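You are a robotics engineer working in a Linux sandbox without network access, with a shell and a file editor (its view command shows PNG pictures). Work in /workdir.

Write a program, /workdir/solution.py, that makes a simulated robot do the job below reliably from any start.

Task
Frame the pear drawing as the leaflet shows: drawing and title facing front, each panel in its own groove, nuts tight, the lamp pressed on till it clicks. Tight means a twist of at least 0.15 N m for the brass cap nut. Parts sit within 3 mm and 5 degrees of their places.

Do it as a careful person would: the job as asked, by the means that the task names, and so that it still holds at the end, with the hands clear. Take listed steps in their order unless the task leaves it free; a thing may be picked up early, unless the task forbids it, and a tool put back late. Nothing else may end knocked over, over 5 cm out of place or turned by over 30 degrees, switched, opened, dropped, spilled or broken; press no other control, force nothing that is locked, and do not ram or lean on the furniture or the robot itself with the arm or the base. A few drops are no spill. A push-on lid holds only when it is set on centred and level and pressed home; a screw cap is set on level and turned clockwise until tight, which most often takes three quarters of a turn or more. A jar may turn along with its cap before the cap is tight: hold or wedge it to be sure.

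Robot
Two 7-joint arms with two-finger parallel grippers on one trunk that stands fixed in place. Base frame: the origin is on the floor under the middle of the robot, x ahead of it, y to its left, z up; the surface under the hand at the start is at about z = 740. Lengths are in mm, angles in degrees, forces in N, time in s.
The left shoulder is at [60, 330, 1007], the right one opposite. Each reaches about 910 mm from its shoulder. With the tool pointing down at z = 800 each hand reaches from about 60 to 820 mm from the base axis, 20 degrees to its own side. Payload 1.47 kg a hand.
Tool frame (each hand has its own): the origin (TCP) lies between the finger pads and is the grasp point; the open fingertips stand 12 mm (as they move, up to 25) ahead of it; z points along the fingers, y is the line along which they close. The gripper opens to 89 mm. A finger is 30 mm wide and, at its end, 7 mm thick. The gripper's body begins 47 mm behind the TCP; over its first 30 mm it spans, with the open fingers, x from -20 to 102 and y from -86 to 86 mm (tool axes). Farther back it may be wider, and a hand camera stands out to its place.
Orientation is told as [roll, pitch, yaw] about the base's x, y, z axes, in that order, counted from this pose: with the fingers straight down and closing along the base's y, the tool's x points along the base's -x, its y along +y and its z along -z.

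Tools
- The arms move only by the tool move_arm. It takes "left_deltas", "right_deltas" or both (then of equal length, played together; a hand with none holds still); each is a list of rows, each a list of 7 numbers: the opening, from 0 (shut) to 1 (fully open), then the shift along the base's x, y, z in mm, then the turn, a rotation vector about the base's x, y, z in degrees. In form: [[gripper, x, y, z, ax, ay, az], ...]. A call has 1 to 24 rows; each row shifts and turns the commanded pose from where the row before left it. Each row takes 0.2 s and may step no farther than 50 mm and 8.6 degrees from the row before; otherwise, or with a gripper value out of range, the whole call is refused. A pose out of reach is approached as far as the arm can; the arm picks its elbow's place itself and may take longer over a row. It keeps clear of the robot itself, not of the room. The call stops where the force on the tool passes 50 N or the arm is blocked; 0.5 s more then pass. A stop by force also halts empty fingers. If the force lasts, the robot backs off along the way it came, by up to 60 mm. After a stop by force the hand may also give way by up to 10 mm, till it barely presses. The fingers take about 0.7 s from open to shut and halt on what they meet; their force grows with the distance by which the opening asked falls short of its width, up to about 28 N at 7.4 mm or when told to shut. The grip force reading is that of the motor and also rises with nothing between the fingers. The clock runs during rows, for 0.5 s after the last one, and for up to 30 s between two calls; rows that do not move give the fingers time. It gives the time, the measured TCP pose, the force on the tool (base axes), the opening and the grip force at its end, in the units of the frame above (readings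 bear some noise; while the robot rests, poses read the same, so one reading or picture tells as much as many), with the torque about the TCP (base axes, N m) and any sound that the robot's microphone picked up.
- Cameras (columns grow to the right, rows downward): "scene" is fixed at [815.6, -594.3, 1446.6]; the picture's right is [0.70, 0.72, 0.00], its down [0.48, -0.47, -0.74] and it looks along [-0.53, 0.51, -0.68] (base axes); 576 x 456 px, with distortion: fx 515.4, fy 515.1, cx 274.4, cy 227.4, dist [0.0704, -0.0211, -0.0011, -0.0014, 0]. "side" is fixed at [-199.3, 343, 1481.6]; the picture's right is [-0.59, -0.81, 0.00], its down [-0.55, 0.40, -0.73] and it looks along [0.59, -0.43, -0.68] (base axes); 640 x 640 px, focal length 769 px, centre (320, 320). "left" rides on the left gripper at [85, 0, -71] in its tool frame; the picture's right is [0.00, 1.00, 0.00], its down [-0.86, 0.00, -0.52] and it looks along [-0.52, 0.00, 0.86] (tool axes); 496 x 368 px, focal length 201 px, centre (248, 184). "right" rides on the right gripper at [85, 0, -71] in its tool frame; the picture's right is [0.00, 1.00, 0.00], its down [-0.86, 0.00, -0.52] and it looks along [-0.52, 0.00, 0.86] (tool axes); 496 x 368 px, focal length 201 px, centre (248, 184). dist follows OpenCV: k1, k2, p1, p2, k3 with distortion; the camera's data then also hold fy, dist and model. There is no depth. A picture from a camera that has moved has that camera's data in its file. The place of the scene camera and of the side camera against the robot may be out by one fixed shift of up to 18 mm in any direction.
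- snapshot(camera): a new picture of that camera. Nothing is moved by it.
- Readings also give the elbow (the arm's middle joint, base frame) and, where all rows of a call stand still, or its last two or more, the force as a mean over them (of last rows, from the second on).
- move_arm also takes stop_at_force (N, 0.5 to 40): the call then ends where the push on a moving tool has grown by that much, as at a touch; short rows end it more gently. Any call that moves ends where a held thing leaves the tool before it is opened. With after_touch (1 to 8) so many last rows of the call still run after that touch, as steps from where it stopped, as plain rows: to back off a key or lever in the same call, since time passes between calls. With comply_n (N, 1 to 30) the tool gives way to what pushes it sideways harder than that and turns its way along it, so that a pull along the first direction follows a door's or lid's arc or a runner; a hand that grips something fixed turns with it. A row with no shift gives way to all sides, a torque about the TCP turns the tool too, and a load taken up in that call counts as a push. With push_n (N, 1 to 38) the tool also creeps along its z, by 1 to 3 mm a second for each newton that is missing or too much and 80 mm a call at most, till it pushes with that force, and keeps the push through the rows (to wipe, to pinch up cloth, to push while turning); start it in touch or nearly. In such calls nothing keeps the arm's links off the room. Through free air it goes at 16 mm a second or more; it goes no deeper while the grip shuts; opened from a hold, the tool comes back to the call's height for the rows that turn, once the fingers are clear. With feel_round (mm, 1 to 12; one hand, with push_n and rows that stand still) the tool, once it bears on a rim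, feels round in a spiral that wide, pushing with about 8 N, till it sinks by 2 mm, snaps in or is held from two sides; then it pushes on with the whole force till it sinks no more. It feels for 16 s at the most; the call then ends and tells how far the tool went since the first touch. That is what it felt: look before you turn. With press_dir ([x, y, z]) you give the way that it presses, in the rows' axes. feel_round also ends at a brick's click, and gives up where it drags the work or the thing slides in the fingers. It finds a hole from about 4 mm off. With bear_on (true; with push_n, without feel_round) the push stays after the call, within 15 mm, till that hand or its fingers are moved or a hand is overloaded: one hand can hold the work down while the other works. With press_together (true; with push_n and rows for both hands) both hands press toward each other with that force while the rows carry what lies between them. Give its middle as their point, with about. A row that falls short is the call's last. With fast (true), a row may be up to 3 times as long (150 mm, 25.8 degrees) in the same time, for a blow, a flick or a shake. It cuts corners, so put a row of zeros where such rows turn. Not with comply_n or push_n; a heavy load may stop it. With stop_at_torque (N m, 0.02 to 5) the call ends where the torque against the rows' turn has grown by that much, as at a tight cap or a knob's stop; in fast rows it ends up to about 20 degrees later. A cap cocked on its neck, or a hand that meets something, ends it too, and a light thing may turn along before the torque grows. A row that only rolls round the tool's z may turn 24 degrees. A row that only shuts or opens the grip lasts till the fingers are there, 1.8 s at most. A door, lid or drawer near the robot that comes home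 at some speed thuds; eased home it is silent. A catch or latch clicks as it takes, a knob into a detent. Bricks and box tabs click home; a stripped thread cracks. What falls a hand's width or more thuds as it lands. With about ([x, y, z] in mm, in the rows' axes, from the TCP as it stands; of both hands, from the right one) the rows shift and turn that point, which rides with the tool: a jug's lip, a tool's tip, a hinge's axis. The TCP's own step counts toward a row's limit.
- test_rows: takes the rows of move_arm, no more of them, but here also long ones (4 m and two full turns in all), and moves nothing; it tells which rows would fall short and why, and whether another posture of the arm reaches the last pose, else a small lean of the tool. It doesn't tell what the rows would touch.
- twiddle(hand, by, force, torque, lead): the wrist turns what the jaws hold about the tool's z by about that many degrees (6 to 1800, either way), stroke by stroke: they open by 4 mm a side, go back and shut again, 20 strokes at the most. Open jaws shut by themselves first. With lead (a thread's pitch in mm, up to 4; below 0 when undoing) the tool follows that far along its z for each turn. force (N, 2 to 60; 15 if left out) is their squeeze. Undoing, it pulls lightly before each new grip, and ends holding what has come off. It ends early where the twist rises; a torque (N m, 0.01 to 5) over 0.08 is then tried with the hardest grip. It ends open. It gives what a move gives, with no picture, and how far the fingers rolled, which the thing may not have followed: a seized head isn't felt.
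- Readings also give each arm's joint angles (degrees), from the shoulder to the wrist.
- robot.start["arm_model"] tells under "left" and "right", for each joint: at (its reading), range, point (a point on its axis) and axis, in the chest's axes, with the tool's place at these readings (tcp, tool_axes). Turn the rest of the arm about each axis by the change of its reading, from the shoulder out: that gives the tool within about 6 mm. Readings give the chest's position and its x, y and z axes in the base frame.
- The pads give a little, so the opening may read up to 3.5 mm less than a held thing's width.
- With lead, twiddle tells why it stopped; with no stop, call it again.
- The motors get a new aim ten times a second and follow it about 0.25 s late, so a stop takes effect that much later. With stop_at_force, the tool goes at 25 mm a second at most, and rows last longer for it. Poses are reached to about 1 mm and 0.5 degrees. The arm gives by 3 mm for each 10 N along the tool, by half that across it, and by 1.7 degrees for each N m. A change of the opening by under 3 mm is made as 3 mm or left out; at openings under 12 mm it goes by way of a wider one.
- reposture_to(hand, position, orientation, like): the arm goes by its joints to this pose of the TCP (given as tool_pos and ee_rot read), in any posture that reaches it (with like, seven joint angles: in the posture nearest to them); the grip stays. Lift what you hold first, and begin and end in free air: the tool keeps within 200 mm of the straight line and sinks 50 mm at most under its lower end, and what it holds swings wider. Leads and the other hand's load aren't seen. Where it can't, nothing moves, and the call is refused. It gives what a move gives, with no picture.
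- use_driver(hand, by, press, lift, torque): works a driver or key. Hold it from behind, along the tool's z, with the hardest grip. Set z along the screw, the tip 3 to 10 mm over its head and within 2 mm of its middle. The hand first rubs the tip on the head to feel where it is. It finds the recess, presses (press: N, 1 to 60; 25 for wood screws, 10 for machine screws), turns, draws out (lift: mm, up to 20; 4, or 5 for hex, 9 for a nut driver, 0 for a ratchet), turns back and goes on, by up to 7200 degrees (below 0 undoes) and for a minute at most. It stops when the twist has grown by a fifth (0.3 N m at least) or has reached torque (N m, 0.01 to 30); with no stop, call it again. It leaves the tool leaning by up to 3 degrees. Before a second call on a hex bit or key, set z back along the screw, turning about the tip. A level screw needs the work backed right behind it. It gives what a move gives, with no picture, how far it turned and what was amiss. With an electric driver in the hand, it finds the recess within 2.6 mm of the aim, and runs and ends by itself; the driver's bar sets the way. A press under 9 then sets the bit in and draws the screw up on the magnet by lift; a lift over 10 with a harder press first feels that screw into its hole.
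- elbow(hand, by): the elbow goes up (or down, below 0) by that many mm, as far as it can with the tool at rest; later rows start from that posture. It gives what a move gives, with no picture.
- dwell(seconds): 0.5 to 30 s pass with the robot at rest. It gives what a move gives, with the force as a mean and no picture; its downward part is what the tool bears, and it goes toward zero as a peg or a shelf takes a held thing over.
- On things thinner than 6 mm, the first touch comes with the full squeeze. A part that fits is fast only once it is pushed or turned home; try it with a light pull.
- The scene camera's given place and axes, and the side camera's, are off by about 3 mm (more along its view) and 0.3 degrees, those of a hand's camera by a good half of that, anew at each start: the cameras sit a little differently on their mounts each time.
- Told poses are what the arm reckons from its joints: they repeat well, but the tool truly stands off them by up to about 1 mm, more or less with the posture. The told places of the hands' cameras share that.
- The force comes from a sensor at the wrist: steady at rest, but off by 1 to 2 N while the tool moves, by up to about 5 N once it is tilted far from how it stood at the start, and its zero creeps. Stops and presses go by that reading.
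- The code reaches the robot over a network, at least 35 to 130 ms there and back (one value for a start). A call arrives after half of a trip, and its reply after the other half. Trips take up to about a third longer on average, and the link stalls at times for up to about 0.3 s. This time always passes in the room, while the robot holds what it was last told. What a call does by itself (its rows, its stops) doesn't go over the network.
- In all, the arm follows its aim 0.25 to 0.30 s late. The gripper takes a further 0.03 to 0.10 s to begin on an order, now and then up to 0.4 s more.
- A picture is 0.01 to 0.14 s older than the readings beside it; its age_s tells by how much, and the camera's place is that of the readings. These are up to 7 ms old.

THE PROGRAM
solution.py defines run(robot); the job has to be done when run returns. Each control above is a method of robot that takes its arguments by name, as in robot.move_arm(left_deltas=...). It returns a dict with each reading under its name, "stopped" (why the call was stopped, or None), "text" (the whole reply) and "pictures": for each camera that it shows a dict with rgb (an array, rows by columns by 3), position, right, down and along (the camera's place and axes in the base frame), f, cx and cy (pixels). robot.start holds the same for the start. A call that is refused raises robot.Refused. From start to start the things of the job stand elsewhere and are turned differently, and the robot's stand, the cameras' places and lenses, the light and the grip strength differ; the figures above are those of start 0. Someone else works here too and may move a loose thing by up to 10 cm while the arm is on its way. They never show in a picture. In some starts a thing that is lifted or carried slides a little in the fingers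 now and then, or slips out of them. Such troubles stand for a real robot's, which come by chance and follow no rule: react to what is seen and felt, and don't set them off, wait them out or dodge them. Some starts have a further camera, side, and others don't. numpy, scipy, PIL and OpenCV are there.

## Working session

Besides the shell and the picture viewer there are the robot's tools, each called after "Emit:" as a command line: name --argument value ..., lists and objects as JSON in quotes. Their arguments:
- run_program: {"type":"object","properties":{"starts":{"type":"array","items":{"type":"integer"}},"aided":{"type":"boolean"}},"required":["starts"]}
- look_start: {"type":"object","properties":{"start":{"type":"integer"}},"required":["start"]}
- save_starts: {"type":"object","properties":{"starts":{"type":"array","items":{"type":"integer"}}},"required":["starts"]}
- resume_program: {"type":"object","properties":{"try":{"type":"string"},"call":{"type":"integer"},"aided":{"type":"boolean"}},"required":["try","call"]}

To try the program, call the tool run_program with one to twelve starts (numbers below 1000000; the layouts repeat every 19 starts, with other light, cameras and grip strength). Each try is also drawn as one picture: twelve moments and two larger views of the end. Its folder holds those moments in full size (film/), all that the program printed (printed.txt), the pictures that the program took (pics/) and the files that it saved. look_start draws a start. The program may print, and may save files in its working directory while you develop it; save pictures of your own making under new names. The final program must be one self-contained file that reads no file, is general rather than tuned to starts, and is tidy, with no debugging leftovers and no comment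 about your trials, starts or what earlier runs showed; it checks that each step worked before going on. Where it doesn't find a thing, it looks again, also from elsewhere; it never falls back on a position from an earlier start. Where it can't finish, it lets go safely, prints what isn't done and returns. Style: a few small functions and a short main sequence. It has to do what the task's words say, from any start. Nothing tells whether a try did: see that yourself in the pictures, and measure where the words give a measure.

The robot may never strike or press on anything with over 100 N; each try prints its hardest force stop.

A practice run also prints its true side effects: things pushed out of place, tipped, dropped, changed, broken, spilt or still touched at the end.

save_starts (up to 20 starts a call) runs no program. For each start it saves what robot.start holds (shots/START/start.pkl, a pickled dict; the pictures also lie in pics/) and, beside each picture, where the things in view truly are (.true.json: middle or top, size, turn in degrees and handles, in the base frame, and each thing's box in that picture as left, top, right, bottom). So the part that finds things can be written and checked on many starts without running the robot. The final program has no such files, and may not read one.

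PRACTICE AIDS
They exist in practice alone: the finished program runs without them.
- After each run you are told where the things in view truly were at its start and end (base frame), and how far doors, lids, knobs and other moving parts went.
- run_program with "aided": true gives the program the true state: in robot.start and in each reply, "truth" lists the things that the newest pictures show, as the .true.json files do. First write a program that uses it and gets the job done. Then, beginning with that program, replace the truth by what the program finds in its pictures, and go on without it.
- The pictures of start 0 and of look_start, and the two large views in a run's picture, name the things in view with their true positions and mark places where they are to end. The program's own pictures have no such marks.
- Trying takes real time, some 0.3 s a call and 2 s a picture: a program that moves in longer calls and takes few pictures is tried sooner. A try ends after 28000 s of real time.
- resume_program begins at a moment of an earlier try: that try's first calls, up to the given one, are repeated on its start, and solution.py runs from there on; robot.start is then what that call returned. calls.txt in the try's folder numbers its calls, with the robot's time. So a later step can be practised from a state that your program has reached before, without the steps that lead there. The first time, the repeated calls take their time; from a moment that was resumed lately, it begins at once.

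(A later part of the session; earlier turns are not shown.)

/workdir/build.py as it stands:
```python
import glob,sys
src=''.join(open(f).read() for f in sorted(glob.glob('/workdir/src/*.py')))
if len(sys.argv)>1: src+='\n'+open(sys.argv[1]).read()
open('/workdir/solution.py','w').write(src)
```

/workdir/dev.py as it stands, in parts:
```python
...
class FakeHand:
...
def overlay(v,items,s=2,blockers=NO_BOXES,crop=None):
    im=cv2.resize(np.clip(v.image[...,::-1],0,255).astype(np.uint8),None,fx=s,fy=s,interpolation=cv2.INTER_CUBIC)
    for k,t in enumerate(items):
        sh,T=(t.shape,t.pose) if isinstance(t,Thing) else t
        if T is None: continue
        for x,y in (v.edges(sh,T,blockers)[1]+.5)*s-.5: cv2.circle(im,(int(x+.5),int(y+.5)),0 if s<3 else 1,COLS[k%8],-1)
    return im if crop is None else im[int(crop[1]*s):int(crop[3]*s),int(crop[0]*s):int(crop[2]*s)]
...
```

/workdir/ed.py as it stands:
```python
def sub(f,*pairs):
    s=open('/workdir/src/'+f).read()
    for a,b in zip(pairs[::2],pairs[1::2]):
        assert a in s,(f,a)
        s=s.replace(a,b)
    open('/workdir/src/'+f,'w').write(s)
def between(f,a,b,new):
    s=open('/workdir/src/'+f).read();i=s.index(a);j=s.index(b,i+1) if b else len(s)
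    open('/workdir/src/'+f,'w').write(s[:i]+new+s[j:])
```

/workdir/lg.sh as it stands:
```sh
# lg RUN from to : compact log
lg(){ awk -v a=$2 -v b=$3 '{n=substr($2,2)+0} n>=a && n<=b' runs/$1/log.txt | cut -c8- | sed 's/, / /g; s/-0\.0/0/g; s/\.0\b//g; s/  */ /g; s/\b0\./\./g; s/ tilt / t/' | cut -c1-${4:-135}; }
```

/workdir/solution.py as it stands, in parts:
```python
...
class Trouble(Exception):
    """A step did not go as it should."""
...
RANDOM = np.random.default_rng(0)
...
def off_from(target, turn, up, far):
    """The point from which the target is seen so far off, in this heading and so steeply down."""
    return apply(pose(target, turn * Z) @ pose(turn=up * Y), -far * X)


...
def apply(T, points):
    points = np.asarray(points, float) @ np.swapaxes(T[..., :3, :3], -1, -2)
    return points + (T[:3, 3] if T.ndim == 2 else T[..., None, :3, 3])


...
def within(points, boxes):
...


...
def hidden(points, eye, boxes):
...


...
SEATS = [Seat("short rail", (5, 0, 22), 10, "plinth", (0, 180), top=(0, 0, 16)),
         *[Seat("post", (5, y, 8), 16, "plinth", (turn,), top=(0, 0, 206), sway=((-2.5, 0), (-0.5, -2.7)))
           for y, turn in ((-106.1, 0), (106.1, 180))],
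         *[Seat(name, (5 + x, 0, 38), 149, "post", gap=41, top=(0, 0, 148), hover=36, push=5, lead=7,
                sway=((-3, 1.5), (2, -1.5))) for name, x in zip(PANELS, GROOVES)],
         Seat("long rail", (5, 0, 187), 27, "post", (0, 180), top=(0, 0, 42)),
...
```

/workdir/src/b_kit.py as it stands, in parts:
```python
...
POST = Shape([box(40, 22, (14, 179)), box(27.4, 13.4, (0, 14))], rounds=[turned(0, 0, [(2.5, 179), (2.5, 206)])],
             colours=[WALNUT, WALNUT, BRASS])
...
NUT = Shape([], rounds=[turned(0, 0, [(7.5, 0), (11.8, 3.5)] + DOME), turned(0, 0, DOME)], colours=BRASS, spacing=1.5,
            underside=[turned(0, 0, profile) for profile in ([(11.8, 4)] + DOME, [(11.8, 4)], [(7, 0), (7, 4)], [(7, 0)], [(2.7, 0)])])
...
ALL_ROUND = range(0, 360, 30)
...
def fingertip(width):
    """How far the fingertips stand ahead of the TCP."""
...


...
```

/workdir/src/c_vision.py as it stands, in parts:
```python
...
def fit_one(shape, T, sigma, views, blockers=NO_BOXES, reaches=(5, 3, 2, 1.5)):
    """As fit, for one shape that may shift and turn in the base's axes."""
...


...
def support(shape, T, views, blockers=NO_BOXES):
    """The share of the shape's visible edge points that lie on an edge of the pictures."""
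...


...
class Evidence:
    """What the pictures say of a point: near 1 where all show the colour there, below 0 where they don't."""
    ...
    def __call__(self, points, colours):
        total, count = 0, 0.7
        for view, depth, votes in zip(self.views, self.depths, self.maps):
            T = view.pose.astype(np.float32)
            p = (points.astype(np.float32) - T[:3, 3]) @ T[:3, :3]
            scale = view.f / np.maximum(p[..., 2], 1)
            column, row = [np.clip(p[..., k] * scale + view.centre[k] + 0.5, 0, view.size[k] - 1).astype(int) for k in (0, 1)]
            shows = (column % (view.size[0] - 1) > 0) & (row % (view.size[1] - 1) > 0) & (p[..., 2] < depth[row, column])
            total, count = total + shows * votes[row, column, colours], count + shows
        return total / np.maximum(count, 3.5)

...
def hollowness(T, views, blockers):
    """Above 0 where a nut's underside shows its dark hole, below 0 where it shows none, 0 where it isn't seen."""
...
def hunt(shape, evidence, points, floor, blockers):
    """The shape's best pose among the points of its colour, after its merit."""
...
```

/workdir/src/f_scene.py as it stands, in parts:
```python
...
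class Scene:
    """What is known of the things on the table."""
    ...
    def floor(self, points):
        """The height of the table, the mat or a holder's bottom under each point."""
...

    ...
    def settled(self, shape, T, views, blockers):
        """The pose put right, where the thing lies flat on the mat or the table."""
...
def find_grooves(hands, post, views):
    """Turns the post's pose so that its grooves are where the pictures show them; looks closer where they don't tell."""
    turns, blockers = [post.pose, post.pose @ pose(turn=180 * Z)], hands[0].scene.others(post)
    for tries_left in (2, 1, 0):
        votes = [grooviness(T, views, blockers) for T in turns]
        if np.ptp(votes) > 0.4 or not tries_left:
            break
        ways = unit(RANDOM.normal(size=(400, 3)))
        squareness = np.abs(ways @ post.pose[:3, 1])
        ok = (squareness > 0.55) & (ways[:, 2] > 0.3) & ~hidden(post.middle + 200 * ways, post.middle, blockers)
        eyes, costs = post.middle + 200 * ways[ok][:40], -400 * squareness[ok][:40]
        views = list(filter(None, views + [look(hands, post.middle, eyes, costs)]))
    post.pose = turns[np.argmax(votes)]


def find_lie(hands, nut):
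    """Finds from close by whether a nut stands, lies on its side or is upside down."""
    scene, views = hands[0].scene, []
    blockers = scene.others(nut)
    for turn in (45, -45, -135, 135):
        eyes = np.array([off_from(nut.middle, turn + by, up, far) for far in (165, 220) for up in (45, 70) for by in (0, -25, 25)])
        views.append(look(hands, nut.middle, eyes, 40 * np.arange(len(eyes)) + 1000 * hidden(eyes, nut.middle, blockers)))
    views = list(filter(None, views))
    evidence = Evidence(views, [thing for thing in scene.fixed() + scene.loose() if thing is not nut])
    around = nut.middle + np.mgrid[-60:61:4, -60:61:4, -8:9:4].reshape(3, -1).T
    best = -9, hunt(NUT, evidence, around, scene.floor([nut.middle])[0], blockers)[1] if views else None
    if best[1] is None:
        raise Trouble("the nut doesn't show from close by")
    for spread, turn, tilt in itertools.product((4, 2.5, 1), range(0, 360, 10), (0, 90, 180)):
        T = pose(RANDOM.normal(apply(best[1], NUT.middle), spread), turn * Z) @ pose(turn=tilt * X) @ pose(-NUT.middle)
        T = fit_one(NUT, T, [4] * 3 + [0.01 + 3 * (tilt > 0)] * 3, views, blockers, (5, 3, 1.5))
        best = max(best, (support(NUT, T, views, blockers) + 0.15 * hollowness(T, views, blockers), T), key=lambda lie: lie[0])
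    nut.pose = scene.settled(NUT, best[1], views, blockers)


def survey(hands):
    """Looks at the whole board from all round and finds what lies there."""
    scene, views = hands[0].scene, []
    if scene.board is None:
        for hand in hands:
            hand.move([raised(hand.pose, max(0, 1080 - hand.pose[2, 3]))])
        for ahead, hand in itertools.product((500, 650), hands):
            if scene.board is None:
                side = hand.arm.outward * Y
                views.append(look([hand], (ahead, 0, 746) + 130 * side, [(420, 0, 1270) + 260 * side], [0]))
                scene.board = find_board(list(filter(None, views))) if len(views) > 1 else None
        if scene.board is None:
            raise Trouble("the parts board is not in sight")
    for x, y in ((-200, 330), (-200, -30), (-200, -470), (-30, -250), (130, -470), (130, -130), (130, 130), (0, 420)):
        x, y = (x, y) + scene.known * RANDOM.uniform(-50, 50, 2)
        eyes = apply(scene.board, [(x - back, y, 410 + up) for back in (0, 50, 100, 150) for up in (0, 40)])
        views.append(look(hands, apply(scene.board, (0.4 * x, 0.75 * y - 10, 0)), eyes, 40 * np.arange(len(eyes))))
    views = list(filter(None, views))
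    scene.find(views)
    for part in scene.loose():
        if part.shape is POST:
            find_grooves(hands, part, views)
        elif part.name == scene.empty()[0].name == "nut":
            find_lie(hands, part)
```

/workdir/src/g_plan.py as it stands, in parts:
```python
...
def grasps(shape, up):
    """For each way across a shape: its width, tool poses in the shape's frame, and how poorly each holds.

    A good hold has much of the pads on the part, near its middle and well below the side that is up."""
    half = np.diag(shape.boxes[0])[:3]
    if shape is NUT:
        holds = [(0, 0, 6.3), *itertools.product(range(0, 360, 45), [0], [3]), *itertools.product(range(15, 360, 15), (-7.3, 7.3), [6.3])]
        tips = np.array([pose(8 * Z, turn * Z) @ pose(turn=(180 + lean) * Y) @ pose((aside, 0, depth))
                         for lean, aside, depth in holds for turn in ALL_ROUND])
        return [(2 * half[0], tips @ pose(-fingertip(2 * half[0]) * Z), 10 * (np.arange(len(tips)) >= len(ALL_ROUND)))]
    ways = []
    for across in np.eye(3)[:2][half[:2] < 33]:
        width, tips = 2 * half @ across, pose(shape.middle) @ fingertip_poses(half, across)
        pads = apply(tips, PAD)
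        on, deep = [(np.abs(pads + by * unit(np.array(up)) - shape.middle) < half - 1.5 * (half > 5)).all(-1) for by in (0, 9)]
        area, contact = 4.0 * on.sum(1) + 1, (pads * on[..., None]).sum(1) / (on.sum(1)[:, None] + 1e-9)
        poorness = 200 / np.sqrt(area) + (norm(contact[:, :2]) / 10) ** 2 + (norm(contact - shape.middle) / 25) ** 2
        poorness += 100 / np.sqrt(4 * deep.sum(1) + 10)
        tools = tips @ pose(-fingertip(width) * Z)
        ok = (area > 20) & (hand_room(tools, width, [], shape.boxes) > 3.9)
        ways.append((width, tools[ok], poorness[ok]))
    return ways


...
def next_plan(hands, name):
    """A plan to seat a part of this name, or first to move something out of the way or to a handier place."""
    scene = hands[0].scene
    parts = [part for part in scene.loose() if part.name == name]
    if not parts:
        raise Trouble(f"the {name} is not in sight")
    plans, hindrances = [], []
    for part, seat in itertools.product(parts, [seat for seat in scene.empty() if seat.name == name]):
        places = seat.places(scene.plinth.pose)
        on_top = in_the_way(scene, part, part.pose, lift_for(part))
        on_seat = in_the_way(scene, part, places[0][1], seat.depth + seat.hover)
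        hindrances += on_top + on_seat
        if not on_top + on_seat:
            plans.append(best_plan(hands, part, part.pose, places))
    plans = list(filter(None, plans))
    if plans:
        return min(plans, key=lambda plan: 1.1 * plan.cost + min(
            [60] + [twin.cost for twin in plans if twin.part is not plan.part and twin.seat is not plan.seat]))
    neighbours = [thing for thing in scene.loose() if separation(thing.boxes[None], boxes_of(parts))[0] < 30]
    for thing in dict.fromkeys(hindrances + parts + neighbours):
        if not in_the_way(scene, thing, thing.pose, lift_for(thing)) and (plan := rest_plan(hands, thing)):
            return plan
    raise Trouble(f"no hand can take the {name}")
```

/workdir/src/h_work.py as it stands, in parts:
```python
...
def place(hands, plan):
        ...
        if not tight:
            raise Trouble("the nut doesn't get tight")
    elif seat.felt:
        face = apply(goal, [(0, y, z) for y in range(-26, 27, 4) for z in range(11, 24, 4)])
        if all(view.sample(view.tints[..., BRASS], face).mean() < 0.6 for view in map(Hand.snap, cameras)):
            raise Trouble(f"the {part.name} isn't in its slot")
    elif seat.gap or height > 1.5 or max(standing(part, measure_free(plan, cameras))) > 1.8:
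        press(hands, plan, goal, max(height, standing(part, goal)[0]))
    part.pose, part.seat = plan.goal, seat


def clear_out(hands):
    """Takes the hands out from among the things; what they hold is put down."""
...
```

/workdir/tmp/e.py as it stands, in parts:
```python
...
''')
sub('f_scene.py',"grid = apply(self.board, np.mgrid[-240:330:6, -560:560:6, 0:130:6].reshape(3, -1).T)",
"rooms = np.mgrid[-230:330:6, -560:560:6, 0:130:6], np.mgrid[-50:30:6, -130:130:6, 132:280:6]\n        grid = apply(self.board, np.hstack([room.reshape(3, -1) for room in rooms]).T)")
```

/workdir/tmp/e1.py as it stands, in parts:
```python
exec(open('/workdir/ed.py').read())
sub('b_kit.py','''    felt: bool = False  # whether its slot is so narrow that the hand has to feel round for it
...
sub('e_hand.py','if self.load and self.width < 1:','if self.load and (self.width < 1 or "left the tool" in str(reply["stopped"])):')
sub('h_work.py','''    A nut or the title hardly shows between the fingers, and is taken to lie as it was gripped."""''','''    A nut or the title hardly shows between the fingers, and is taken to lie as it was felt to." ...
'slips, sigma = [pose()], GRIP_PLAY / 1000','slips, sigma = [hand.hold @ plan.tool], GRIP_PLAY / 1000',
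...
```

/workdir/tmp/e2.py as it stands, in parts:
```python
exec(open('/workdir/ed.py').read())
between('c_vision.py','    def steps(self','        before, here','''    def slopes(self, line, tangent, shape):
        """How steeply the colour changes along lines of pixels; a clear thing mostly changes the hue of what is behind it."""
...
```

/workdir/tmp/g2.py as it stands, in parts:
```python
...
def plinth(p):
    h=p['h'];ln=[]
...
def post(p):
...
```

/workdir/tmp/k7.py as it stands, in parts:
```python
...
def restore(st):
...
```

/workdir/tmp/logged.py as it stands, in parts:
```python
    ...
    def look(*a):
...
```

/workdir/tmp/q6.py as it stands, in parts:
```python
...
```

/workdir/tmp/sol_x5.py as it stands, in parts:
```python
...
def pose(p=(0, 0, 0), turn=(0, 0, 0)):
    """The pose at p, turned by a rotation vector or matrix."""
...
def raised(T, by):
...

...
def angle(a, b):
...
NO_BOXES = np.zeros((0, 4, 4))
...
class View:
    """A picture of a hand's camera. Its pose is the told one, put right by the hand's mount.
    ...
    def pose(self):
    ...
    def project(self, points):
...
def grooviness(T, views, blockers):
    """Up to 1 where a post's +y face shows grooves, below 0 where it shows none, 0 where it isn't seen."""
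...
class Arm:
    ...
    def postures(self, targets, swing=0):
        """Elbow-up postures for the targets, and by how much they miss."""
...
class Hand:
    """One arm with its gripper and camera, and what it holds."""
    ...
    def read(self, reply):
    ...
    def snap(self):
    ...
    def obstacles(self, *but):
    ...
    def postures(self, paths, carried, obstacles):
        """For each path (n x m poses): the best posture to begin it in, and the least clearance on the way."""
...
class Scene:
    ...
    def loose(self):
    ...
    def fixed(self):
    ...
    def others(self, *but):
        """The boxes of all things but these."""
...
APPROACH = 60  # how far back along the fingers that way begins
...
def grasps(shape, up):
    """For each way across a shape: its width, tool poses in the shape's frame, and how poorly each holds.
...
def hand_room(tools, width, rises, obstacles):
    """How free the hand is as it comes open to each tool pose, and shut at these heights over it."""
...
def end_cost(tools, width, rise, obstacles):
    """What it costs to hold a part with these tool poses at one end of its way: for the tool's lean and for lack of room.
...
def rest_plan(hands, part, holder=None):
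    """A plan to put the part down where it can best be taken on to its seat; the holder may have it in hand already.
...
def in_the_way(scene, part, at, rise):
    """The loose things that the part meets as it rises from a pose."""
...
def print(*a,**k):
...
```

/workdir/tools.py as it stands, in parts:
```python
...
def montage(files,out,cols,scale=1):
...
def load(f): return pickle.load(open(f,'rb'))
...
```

```bash
cd /workdir && python build.py; cat > tmp/q7.py <<'E'
import sys;sys.argv=['x']
exec(open('/workdir/tmp/k7.py').read())
run='/workdir/runs/038_start61';st=load(run+'/state140.pk');sc=restore(st);hs={h:FakeHand(h) for h in('left','right')}
for h in hs: hs[h].mount=st['mounts'][h]
vs=[View(p,hs[h],rb) for p,h,rb in load(run+'/resurvey2.pk')]
p=[p for p in sc.loose() if p.shape is POST][0];B=sc.others(p);print(p.pose.round(2))
for T in (p.pose,p.pose@pose(turn=180*Z)): print(round(grooviness(T,vs,B),2),[round(grooviness(T,[v],B),2).item() for v in vs])
ims=[]
for v in vs:
    c=np.clip(v.project(p.middle),70,v.size-70);ims.append(cv2.resize(overlay(v,[],2,NO_BOXES,crop=np.r_[c-70,c+70]),(250,250)))
montage(ims,'/workdir/tmp/m1.png',4)
E
python tmp/q7.py
```

```text
[[ -0.     1.     0.02 425.63]
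 [  0.     0.02  -1.     4.  ]
 [ -1.    -0.    -0.   765.99]
 [  0.     0.     0.     1.  ]]
0.0 [0.0, 0.0, 0.0, 0.0, 0.0, 0.0, 0.0, 0.0]
0.0 [0.0, 0.0, 0.0, 0.0, 0.0, 0.0, 0.0, 0.0]
```

View /workdir/tmp/m1.png

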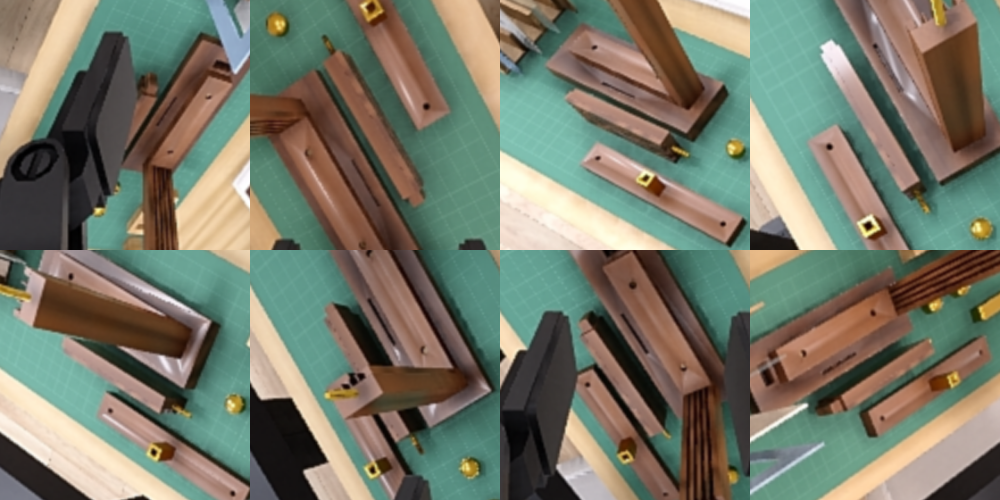

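```bash
cd /workdir && python - <<'E'
exec(open('/workdir/ed.py').read())
sub('f_scene.py','''    """Turns the post's pose so that its grooves are where the pictures show them; looks closer where they don't tell."""''',
'''    """Turns the post's pose so that its grooves are where the pictures show them; looks closer where they don't tell.

    A post that is seated the wrong way round counts as loose again."""''',
'''    post.pose = turns[np.argmax(votes)]
''','''    if votes[1] > votes[0] + 0.4 * bool(post.seat):
        post.pose, post.seat = turns[1], None
''')
sub('h_work.py','''    part.pose, part.seat = plan.goal, seat
''','''    part.pose, part.seat = plan.goal, seat
    if part.shape is POST:
        find_grooves(hands, part, [camera.snap() for camera in cameras])
''')
E
python build.py; . ./lg.sh;  lg 038_start59 462 1999 170 | grep "LIE\|PLAN [nl][ua]\|>>>" | head -4; grep -n "def _state" -A3 tmp/logged.py | cut -c1-400; cat > tmp/q8.py <<'E'
import sys;A=sys.argv[1:];sys.argv=['x']
exec(open('/workdir/tmp/k7.py').read())
def setup(run,n):
    st=load(f'/workdir/runs/{run}/state{n}.pk');sc=restore(st)
    class R: start=load(f"/workdir/shots/{int(run.split('start')[1])%19}/start.pkl")
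    hands=[Hand(R,k,sc) for k in('left','right')];hands[0].other,hands[1].other=hands[::-1]
    return sc,hands
if A:
    sc,hands=setup(*A[:2]);n=[p for p in sc.loose() if p.name=='nut'][0]
    w,tools,_=grasps(NUT,(0,0,1))[0]
    print(n.middle,sc.plinth.pose[:3,3],in_the_way(sc,n,n.pose,45))
    c=end_cost(n.pose@tools,w,45,hands[0].obstacles(n));print(np.unique(angle((n.pose@tools)[np.isfinite(c),:3,2],-Z).round(),return_counts=True))
    r=hand_room(raised(n.pose@tools,4),w,[0,41],hands[0].obstacles(n));print(np.sort(r)[::-1][:20].round(1))
E
python tmp/q8.py 038_start59 $(ls runs/038_start59/state*.pk | sed 's/.*state//; s/.pk//' | sort -n | tail -1)
```

```text
#495 >>> Trouble: no hand can take the nut
#527 LIE 4 [475 -193 756] -> [474.1 -193.2 755.9] t180 yaw -55 sup .42 hole 1.6 [([474 -195 756] 173 44)]
#527 >>> Trouble: no hand can take the nut
#560 LIE 4 [474 -191 756] -> [481.1 -170.5 755.9] t180 yaw 169 sup .46 hole 0 [([474 -195 756] 173 44)]
28:def _state(hands):
29-    sc=hands[0].scene
30-    return dict(board=sc.board,plinth=sc.plinth.pose,leaflet=sc.leaflet.pose,rack=sc.rack,parts=[(p.pose,SEATS.index(p.seat) if p.seat else None) for p in sc.parts],mounts={h.side:h.mount for h in hands})
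31-_find=Scene.find
[ 474.6  -193.75  756.9 ] [500.15 -44.13 745.99] []
(array([], dtype=float64), array([], dtype=int64))
[-0.4 -0.8 -0.8 -0.9 -0.9 -1.  -1.4 -1.7 -2.1 -2.5 -3.4 -3.4 -4.  -4.1 -4.1 -4.2 -4.2 -4.7 -6.1 -6.3]
```

```bash
cd /workdir && cat >> tmp/q8.py <<'E'
    print(n.pose.round(2));T=raised(n.pose@tools,4)
    for k in np.argsort(-r)[:4]: print(T[k,:3,2].round(2),T[k,:3,1].round(2),[(t.name,x) for t in sc.fixed()+sc.loose()+[sc.leaflet] if t is not n and (x:=hand_room(T[k:k+1],w,[0,41],t.boxes)[0].round(1).item())<3])
E
ls runs/038_start59/state*.pk | sed 's/.*state//; s/.pk//' | sort -n | tail -9 | tr '\n' ' '; python tmp/q8.py 038_start59 $(ls runs/038_start59/state*.pk | sed 's/.*state//; s/.pk//' | sort -n | tail -1) | tail -8;  python tmp/q8.py 038_start59 527
```

```text
495 527 560 589 619 648 677 706 735 [[  -0.98   -0.18   -0.09  475.45]
 [  -0.17    0.98   -0.05 -193.21]
 [   0.09   -0.04   -0.99  766.75]
 [   0.      0.      0.      1.  ]]
[ 0.3   0.89 -0.34] [ 0.94 -0.34 -0.06] [('plinth', -0.4)]
[ 0.18  0.62 -0.76] [-0.94  0.34  0.06] [('plinth', -0.8)]
[ 0.18  0.62 -0.76] [ 0.94 -0.34 -0.06] [('plinth', -0.8), ('long rail', -1.9)]
[-0.16  0.44 -0.88] [-0.98 -0.17  0.09] [('plinth', 1.0)]
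[ 474.11 -193.22  755.89] [500.15 -44.13 745.99] []
(array([], dtype=float64), array([], dtype=int64))
[ 1.7  0.3  0.1 -0.2 -2.5 -2.6 -2.6 -2.6 -2.8 -2.8 -3.4 -3.4 -3.5 -4.  -4.  -4.1 -4.7 -5.5 -5.5 -5.6]
[[  -0.34    0.94   -0.    474.11]
 [   0.94    0.34   -0.   -193.22]
 [  -0.     -0.     -1.    765.79]
 [   0.      0.      0.      1.  ]]
[ 0.04  0.26 -0.97] [-0.99  0.17  0.  ] [('plinth', 1.7)]
[ 0.12  0.7  -0.71] [ 0.99 -0.17 -0.  ] [('plinth', 0.3)]
[ 0.15  0.85 -0.5 ] [ 0.99 -0.17 -0.  ] [('plinth', 0.1)]
[ 0.09  0.49 -0.87] [-0.99  0.17  0.  ] [('plinth', 1.1)]
```

```bash
cd /workdir && python - <<'E'
exec(open('/workdir/ed.py').read())
between('g_plan.py','        holds = [(0, 0, 6.3)','        tips = np','''        holds = [(0, 0, 6.3), *itertools.product(range(15, 360, 15), (-7.3, 7.3), [6.3])]
        holds += [(lean + by, aside, 1.8) for lean in (0, 90, 180, 270) for by in (-12, 0, 12) for aside in (-7.3, 7.3)]
''')
between('f_scene.py','def find_lie','def survey','''def find_lie(hands, nut):
    """Finds from close by whether a nut stands, lies on its side or is upside down; if it doesn't show, it gets no pose."""
    scene, middle, views = hands[0].scene, nut.middle, []
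    blockers = scene.others(nut)
    for turn in (45, -45, -135, 135):
        eyes = np.array([off_from(middle, turn + by, up, far) for far in (165, 220) for up in (45, 70) for by in (0, -25, 25)])
        views.append(look(hands, middle, eyes, 40 * np.arange(len(eyes)) + 1000 * hidden(eyes, middle, blockers)))
    views, nut.pose, best = list(filter(None, views)), None, 0
    around = middle + np.mgrid[-60:61:4, -60:61:4, -8:9:4].reshape(3, -1).T
    lie = hunt(NUT, Evidence(views, scene.fixed() + scene.loose()), around, scene.floor([middle])[0], blockers)[1]
    for spread, turn, tilt in itertools.product((4, 2.5, 1), range(0, 360, 10), () if lie is None else (0, 90, 180)):
        T = pose(RANDOM.normal(apply(lie, NUT.middle), spread), scene.board[:3, :3])
        T = T @ pose(turn=turn * Z * (tilt == 90)) @ pose(turn=tilt * X) @ pose(-NUT.middle)
        T = fit_one(NUT, T, [4] * 3 + [0.01 + 3 * (tilt > 0)] * 3, views, blockers, (5, 3, 1.5))
        merit = support(NUT, T, views, blockers) + 0.15 * hollowness(T, views, blockers) - within(apply(T, [NUT.middle]), blockers)[0]
        if merit > best:
            best, lie = merit, T
    if best > 0.42:
        nut.pose = scene.settled(NUT, lie, views, blockers)


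''')
sub('c_vision.py','        total, count = 0, 0.7\n','        total, count = np.zeros(points.shape[:-1]), 0.7\n')
sub('g_plan.py','''    if not parts:
        raise Trouble(f"the {name} is not in sight")''','''    if not parts:
        raise Trouble(f"the {name} is not in sight")''')
E
cat > tmp/mkres.py <<'E'
"""python tmp/mkres.py RUN STATE_N [extra.py] -> solution.py that restores the scene (for resume_program)"""
import sys,os
open('/workdir/tmp/x6.py','w').write(open('/workdir/tmp/logged.py').read()+f'''
_st6=pickle.load(open('/workdir/runs/{sys.argv[1]}/state{sys.argv[2]}.pk','rb'))
_si6=Scene.__init__;_hi6=Hand.__init__
def _i6(sc):
    _si6(sc);st=_st6;sc.board=sc.holders.pose=st['board'];sc.plinth.pose=st['plinth'];sc.leaflet.pose=st['leaflet'];sc.known=True;sc.rack=st['rack']
    for p,(T,k) in zip(sc.parts,st['parts']): p.pose,p.seat=T,None if k is None else SEATS[k]
def _h6(h,r,side,sc): _hi6(h,r,side,sc);h.mount=_st6['mounts'][side];h.opening=h.width
Scene.__init__=_i6;Hand.__init__=_h6
'''.replace("pickle.load(open('/workdir/runs/%s/state%s.pk','rb'))"%tuple(sys.argv[1:3]),"pickle.loads(%r)"%open('/workdir/runs/%s/state%s.pk'%tuple(sys.argv[1:3]),'rb').read())+(open(sys.argv[3]).read() if len(sys.argv)>3 else ''))
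os.system('python /workdir/build.py /workdir/tmp/x6.py')
E
python build.py; sed -i 's/    find_lie(\[hs\[.left.\]\],nut);/    find_lie([hs["left"]],nut)\n    if nut.pose is None: print(f[14:],None,m["tr"]);continue\n    /; s/m\[.tr.\]\[0\]\[:2\]/[t[:2] for t in m["tr"]]/' tmp/q6.py; (python tmp/q6.py 0 038_start59 & python tmp/q6.py 1 038_start59; wait) | sed 's/\.0\b//g; s/  */ /g'; grep -n "twiddle" runs/038_start59/calls.txt | tail -1 | cut -c1-100; sed -n '492,497p' runs/038_start59/calls.txt | cut -c1-80
```

```text
038_start59/lie448.pk [ 469.9 -304. 755.9] tilt 0 yaw -30 sup 0.57 hole 0 [([470, -305, 756], 0)] 21
038_start59/lie527.pk [ 474.1 -193.4 755.9] tilt 180 yaw -54 sup 0.42 hole 1.6 [([474, -195, 756], 173)] 20
038_start59/lie589.pk [ 474.7 -193.6 755.9] tilt 180 yaw -15 sup 0.39 hole 0.98 [([474, -195, 756], 173)] 14
038_start59/lie648.pk [ 474.4 -193.6 756.9] tilt 173 yaw -56 sup 0.48 hole 1.41 [([474, -195, 756], 173)] 27
038_start59/lie706.pk [ 475. -193. 755.9] tilt 180 yaw -18 sup 0.39 hole 1.41 [([474, -195, 756], 173)] 21
038_start59/lie461.pk [ 473.8 -193.5 755.9] tilt 180 yaw -33 sup 0.45 hole 1.44 [([474, -195, 756], 173)] 28
038_start59/lie560.pk [ 475.9 -193. 755.9] tilt 180 yaw 3 sup 0.4 hole 1.08 [([474, -195, 756], 173)] 24
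038_start59/lie619.pk [ 474.5 -193.6 756.9] tilt 174 yaw -66 sup 0.49 hole 1.55 [([474, -195, 756], 173)] 16
038_start59/lie677.pk [ 464.1 -184.6 757.8] tilt 90 yaw -90 sup 0.32 hole -1.6 [([474, -195, 756], 173)] 15
038_start59/lie735.pk [ 474.6 -193.7 756.9] tilt 174 yaw -58 sup 0.5 hole 1.32 [([474, -195, 756], 173)] 23
493:493 1189.2 s twiddle
492 1153.4 s move_arm
493 1189.2 s twiddle
494 1190.0 s move_arm
495 1192.0 s move_arm
496 1207.9 s move_arm
497 1208.0 s snapshot
```

```bash
cd /workdir && grep -n "twiddle" runs/038_start59/calls.log | tail -1 | cut -c1-40; python - <<'E'
import pickle
print([k for T,k in pickle.load(open('/workdir/runs/038_start59/state495.pk','rb'))['parts']])
E
python tmp/mkres.py 038_start59 495
```

```text
280:  1189 #493 r twiddle 0  [505.1, -15
[0, 2, 1, 7, 8, None, None, None, None, 3, 4, 5, 6]
```

Emit:
resume_program --try "038_start59" --call 495 --aided true

```text
start 59: the program ran to its end; ended at 2337 s after 292 calls; force stops 0; side effects: none; picture: runs/039_start59/film.png
truly, at the start (base frame, mm): short bottom rail middle [305.0, 217.0, 753.0], turned 83.0 degrees; grooved post middle [595.0, -227.0, 779.0], turned 179.0 degrees; grooved post middle [611.0, -249.0, 757.0], turned -4.0 degrees; clear pane middle [523.0, 240.0, 824.0], turned -90.0 degrees; window mount middle [437.0, 240.0, 824.0], turned -90.0 degrees; pear drawing middle [478.0, 240.0, 824.0], turned -90.0 degrees; backing board middle [568.0, 240.0, 824.0], turned -90.0 degrees; long top rail middle [370.0, -190.0, 767.0], turned -90.0 degrees; lamp arm middle [555.0, -400.0, 778.0], turned -90.0 degrees; title plate middle [360.0, 245.0, 763.0], turned -90.0 degrees; brass cap nut middle [470.0, -245.0, 756.0],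 turned -90.0 degrees; brass cap nut middle [470.0, -305.0, 756.0], turned -90.0 degrees; picture lamp middle [448.0, -366.0, 754.0], turned -158.0 degrees; frame plinth middle [500.0, -45.0, 762.0], turned -90.0 degrees; green parts board middle [465.0, -45.0, 758.0], turned -90.0 degrees; framing leaflet middle [780.0, -62.0, 873.0], turned -94.0 degrees
truly, at the end (base frame, mm): short bottom rail middle [505.0, -45.0, 776.0], turned 90.0 degrees; grooved post middle [505.0, -151.0, 857.0], turned 89.0 degrees; grooved post middle [505.0, 61.0, 857.0], turned -90.0 degrees; clear pane middle [494.0, -44.0, 858.0], turned -90.0 degrees; window mount middle [501.0, -44.0, 858.0], turned -90.0 degrees; pear drawing middle [509.0, -44.0, 858.0], turned -90.0 degrees; backing board middle [516.0, -44.0, 858.0], turned -90.0 degrees; long top rail middle [505.0, -46.0, 954.0], turned -90.0 degrees; lamp arm middle [555.0, -400.0, 778.0], turned -90.0 degrees; title plate middle [360.0, 245.0, 763.0], turned -90.0 degrees; brass cap nut middle [474.0, -195.0, 756.0], turned 44.0 degrees; brass cap nut middle [505.0, -151.0, 959.0], turned -105.0 degrees; picture lamp middle [448.0, -366.0, 754.0], turned -158.0 degrees
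Trouble: no hand can take the nut
Trouble: no hand can take the nut
Trouble: no hand can take the nut
Trouble: no hand can take the nut
Trouble: no hand can take the nut
Trouble: no hand can take the nut
Trouble: no hand can take the nut
Trouble: no hand can take the nut
Trouble: no hand can take the nut
Trouble: no hand can take the nut
Not done: nut, lamp arm, lamp, title
```

```bash
cd /workdir && python build.py; N=$(ls runs/039_start59/state*.pk | sed 's/.*state//; s/.pk//' | sort -n | head -1); cat >> tmp/q8.py <<'E'
    k=np.flatnonzero(np.isfinite(c));S=n.pose@tools[k]
    for h in hands: print(h.side,h.postures(np.stack([S@pose(-APPROACH*Z),S,raised(S,45)],1),NO_BOXES,h.obstacles(n))[1].round())
    t=time.time();p=rest_plan(hands,n);print(p and (p.cost,p.goal[:3,2:].T.round(1).tolist(),angle((n.pose@p.tool)[:3,2],-Z)),time.time()-t)
E
python tmp/q8.py 039_start59 $N
```

```text
[ 474.12 -193.27  755.89] [500.15 -44.13 745.99] []
(array([], dtype=float64), array([], dtype=int64))
[ 4.   2.7  0.9 -0.1 -0.2 -1.1 -1.9 -4.  -4.  -4.9 -5.  -5.  -5.6 -5.6 -5.7 -5.7 -5.7 -6.  -6.  -6.1]
[[   1.     -0.     -0.    474.12]
 [  -0.     -1.     -0.   -193.27]
 [  -0.      0.     -1.    765.79]
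 [   0.      0.      0.      1.  ]]
[ 0.    0.26 -0.97] [-1.  0.  0.] []
[ 0.    0.87 -0.5 ] [ 1. -0. -0.] [('plinth', 2.7)]
[ 0.    0.21 -0.98] [-1.  0.  0.] [('long rail', 0.9)]
[ 0.    0.71 -0.71] [ 1. -0. -0.] [('plinth', -0.1), ('long rail', -0.8)]
left []
right []
None 8.267756700515747
```

```bash
cd /workdir && python - <<'E'
exec(open('/workdir/ed.py').read())
between('g_plan.py','        holds = [(0, 0, 6.3)','    ways = []','''        holds = [(0, 0, 6.3), *itertools.product(range(0, 360, 15), (-7.3, 7.3), (6.3, 3.5, 0.5))]
        tips = np.array([pose(8 * Z, turn * Z) @ pose(turn=(180 + lean) * Y) @ pose((aside, 0, depth))
                         for lean, aside, depth in holds for turn in ALL_ROUND])
        poorness = np.repeat([abs(aside) + (6.3 - depth) ** 2 for _, aside, depth in holds], len(ALL_ROUND))
        return [(2 * half[0], tips @ pose(-fingertip(2 * half[0]) * Z), poorness)]
''')
E
python build.py; for N in $(ls runs/039_start59/state*.pk | sed 's/.*state//; s/.pk//' | sort -n | head -2); do python tmp/q8.py 039_start59 $N | sed -n '1,2p;12,$p' & done; wait
```

```text
[ 474.12 -193.27  755.89] [500.15 -44.13 745.99] []
(array([15., 45., 60.]), array([2, 1, 2]))
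left [-99. -99. -99. -99. -99.]
right [25. 25. 25. 25. 25.]
(np.float64(106.02857922166446), [[-0.5, -0.9, -0.0], [339.6, 76.4, 757.8]], np.float64(59.99999947529949)) 11.190291166305542
[ 474.71 -193.6   756.93] [500.15 -44.13 745.99] []
(array([14., 58.]), array([2, 2]))
left [-99. -99. -99. -99.]
right [25. 25. 25. 25.]
(np.float64(105.2619476822266), [[-0.5, -0.9, -0.0], [339.6, 76.4, 757.8]], np.float64(58.34638856590388)) 13.960829734802246
```

```bash
cd /workdir && python tmp/mkres.py 038_start59 495
```

```text
(no output)
```

Emit:
resume_program --try "038_start59" --call 495 --aided true

```text
start 59: the program ran to its end; ended at 2184 s after 352 calls; force stops 0; side effects: none; picture: runs/040_start59/film.png
truly, at the start (base frame, mm): short bottom rail middle [305.0, 217.0, 753.0], turned 83.0 degrees; grooved post middle [595.0, -227.0, 779.0], turned 179.0 degrees; grooved post middle [611.0, -249.0, 757.0], turned -4.0 degrees; clear pane middle [523.0, 240.0, 824.0], turned -90.0 degrees; window mount middle [437.0, 240.0, 824.0], turned -90.0 degrees; pear drawing middle [478.0, 240.0, 824.0], turned -90.0 degrees; backing board middle [568.0, 240.0, 824.0], turned -90.0 degrees; long top rail middle [370.0, -190.0, 767.0], turned -90.0 degrees; lamp arm middle [555.0, -400.0, 778.0], turned -90.0 degrees; title plate middle [360.0, 245.0, 763.0], turned -90.0 degrees; brass cap nut middle [470.0, -245.0, 756.0], turned -90.0 degrees; brass cap nut middle [470.0, -305.0, 756.0], turned -90.0 degrees; picture lamp middle [448.0, -366.0, 754.0], turned -158.0 degrees; frame plinth middle [500.0, -45.0, 762.0], turned -90.0 degrees; green parts board middle [465.0, -45.0, 758.0], turned -90.0 degrees; framing leaflet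 middle [780.0, -62.0, 873.0], turned -94.0 degrees
truly, at the end (base frame, mm): short bottom rail middle [505.0, -45.0, 776.0], turned 90.0 degrees; grooved post middle [505.0, -151.0, 857.0], turned 89.0 degrees; grooved post middle [505.0, 61.0, 857.0], turned -91.0 degrees; clear pane middle [494.0, -44.0, 858.0], turned -90.0 degrees; window mount middle [501.0, -44.0, 858.0], turned -90.0 degrees; pear drawing middle [509.0, -44.0, 858.0], turned -90.0 degrees; backing board middle [516.0, -45.0, 858.0], turned -90.0 degrees; long top rail middle [505.0, -45.0, 954.0], turned -90.0 degrees; lamp arm middle [485.0, -45.0, 978.0], turned -90.0 degrees; title plate middle [469.0, -44.0, 774.0], turned -90.0 degrees; brass cap nut middle [505.0, 61.0, 959.0], turned -77.0 degrees; brass cap nut middle [505.0, -150.0, 959.0], turned -105.0 degrees; picture lamp middle [466.0, -45.0, 1005.0], turned -89.0 degrees
Trouble: the fingers missed the nut
The drawing is framed.
```

```bash
cd /workdir && . ./lg.sh;  lg 040_start59 0 1999 150 | grep "LIE\|PLAN\|>>>\|!" | head -24
```

```text
#30 LIE 4 [475 -192 756] -> [473.7 -193.2 755.9] t180 yaw -56 sup .46 hole 1.56 [([474 -195 756] 173 44)]
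#30 PLAN nut right c110 w24 lean 60/30 tip[0 -7 3] to rest [347 36 758] (11s real 121)
#68 LIE 4 [347 26 758] -> [349 2.3 755.9] t180 yaw 12 sup .45 hole 2.8 [([349 2 756] 173 34)]
#68 PLAN nut left c102 w24 lean 45/45 tip[5 -8 7] to rest [368 -67 758] (14s real 293)
#109 LIE 4 [371 -58 758] -> [374.4 -60.8 757.8] t90 yaw 176 sup .46 hole .53 [([375 -61 757] 89 168)]
#109 PLAN nut right c30 w24 lean 60/30 tip[0 3 -1] to rest [332 132 746] (9s real 443)
#149 LIE 4 [332 132 756] -> [330.7 133.7 755.9] t0 yaw -131 sup .42 hole 0 [([333 134 756] 0 -58)]
#149 PLAN nut left c7 w24 lean 0/0 tip[0 0 2] to nut [505 62 949] (3s real 607)
#155 >>> Trouble: the fingers missed the nut
#181 LIE 4 [369 70 756] -> [370.3 68.9 755.9] t0 yaw -20 sup .48 hole 0 [([370 68 756] 0 -52)]
#181 PLAN nut right c12 w24 lean 0/0 tip[0 0 2] to nut [505 62 949] (2s real 739)
#206 ! right twiddle [505 61.6 979.9] [.7 1 -1.1] [-.13 .11 02] None {'fingers rolled': 450 'strokes': 4}
#208 ! right twiddle [503.6 61.3 981.2] [.4 .7 -.7] [09 .06 02] None {'fingers rolled': 450 'strokes': 4}
#210 ! right twiddle [504.8 61.3 978.9] [.4 1.1 -1.3] [-.15 .05 01] None {'fingers rolled': 450 'strokes': 4}
#212 ! right twiddle [504.6 60.7 977.9] [1 1.1 -1.2] [-.15 .14 01] None {'fingers rolled': 450 'strokes': 4}
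#214 ! right twiddle [504.6 61.8 977.4] [.5 1.2 -.6] [-.16 .07 02] the twist at the wrist rose to the torque asked for {'fingers rolled': 338 'strokes
#216 PLAN lamp arm right c23 w12 lean 0/0 tip[-9 0 32] to lamp arm [505 -44 949] (5s real 1370)
#251 PLAN lamp right c23 w22 lean 0/0 tip[0 0 2] to lamp [466 -44 998] (1s real 1470)
#321 ! right move_arm [466.4 -43.5 1037.5] [-.2 .8 .4] [-.11 .14 02] stopped in row 13 (right hand): the force on the tool changed by as much as was a
#322 PLAN title right c91 w60 lean 25/25 tip[1 0 19] to title [469 -44 761] (5s real 1673)
#352 >>> The drawing is framed.
```

```bash
cd /workdir && . ./lg.sh;  lg 040_start59 252 322 150 | grep -v "goal \[0 0 0\] off \[0" | cut -c1-150 | head -32
```

```text
#254 seen [.1 .6 .1 -.1 .2 -.4] support .81
#258 seen [-.2 .5 .3 0 0 0] support .67
#266 meas d [.1 -.5 .4 .5 0 0] goal [-.5 .7 0] off [1 -1.6 32.9 .8 -.2 1.2] sup [.54 .27] err [.5 -.3 -.1] t1
#269 meas d [.1 -.4 -.9 0 0 0] goal [-.6 .9 0] off [0 -.7 13.9 -.2 -.1 .2] sup [.62 .16] err [.5 0 -.1] t1
#270 dip aim [-.6 .9 0] foot [-.5 1.8 6.8] F [-1.8 .6 6.7]
#272 meas d [-.1 -.1 .4 .1 0 0] goal [-.4 .6 0] off [-.1 1.1 7.2 0 -.3 -.1] sup [.6 .37] err [-.4 -.5 -.8] t1
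#275 meas d [.2 -.2 -.2 -.2 0 0] goal [-.4 .8 0] off [0 -.1 8.8 -.2 -.1 -.1] sup [.61 .2] err [-.3 -.6 -.2] t1
#278 meas d [.1 .3 .4 .2 0 0] goal [-.6 -.5 -.1] off [.1 1.5 14.5 0 -.1 -1.7] sup [.58 .25] err [.7 -.2 -.6] t1
#281 meas d [-.2 .1 0 -.1 0 0] goal [-.6 .3 -.1] off [0 -.7 14.4 0 -.1 1] sup [.54 .2] err [.6 -.6 -.7] t1
#284 meas d [0 -.2 -.2 .1 0 0] goal [-.5 .7 0] off [-.2 -1.1 13.7 0 -.1 1] sup [.6 .28] err [.5 -.6 -.3] t1
#287 meas d [.1 -.3 -.1 -.1 0 0] goal [-.6 .5 -.1] off [0 .4 13.8 -.2 0 -.5] sup [.63 .23] err [.5 -.3 -.3] t1
#288 dip aim [-.6 .5 -.1] foot [-.3 1.2 7] F [-1.4 .6 6.7]
#290 meas d [0 .3 .2 -.1 0 0] goal [-.4 1.4 0] off [.1 .1 7.2 -.3 -.2 1.1] sup [.64 .4] err [-.2 -.7 -.8] t1
#293 meas d [0 .2 -.1 .2 0 0] goal [-.4 -.3 0] off [-.3 2.1 9 -.1 0 -1.6] sup [.59 .45] err [.5 -.5 0] t1
#296 meas d [-.1 0 -.2 -.1 0 0] goal [-.4 1.2 0] off [.3 -2.2 14 -.3 0 2.2] sup [.57 .31] err [.1 -.2 -1] t1
#299 meas d [0 -.3 .3 .1 0 0] goal [-.4 .3 -.1] off [.3 1.1 33.6 .2 .2 -1.4] sup [.53 .24] err [0 .1 -.5] t0
#302 meas d [0 .2 -.4 0 0 0] goal [-.3 1.2 0] off [-.6 -1 13.7 -.1 -.1 .9] sup [.6 .22] err [.2 -.1 -.3] t1
#305 meas d [.2 -.2 .2 0 0 0] goal [-.6 -.2 -.1] off [.6 1.2 13.6 .2 .3 -1.5] sup [.59 .21] err [.1 -.3 -.4] t0
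#308 meas d [-.1 0 -.3 0 0 0] goal [-.4 .9 0] off [-.4 -1.1 14.5 -.3 -.2 1.2] sup [.57 .26] err [.3 -.4 -.5] t1
#310 dip aim [-.3 .2 0] foot [-.6 -.2 2.8] F [.9 1.2 -1.1]
#312 meas d [0 .2 .3 0 0 0] goal [-.3 -.2 0] off [-.4 .1 3.1 .4 -.2 -1.3] sup [.61 .45] err [.5 -.3 0] t1
#314 press lamp 3.1 top [465.9 -44.4 1014]
#321 ! right move_arm [466.4 -43.5 1037.5] [-.2 .8 .4] [-.11 .14 02] stopped in row 13 (right hand): the force on the tool changed by as much as was a
#322 PLAN title right c91 w60 lean 25/25 tip[1 0 19] to title [469 -44 761] (5s real 1673)
```

```bash
cd /workdir && rm -rf tmp/src_041; cp -r src tmp/src_041; python build.py tmp/logged.py; (timeout 560 python dry.py 12 > tmp/d17.txt 2>&1 & timeout 560 python dry.py 18 > tmp/d10.txt 2>&1; wait); tail -qn 2 tmp/d17.txt tmp/d10.txt
```

```text
The drawing is framed.
12 clock 2358 calls 551
The drawing is framed.
18 clock 2354 calls 522
```

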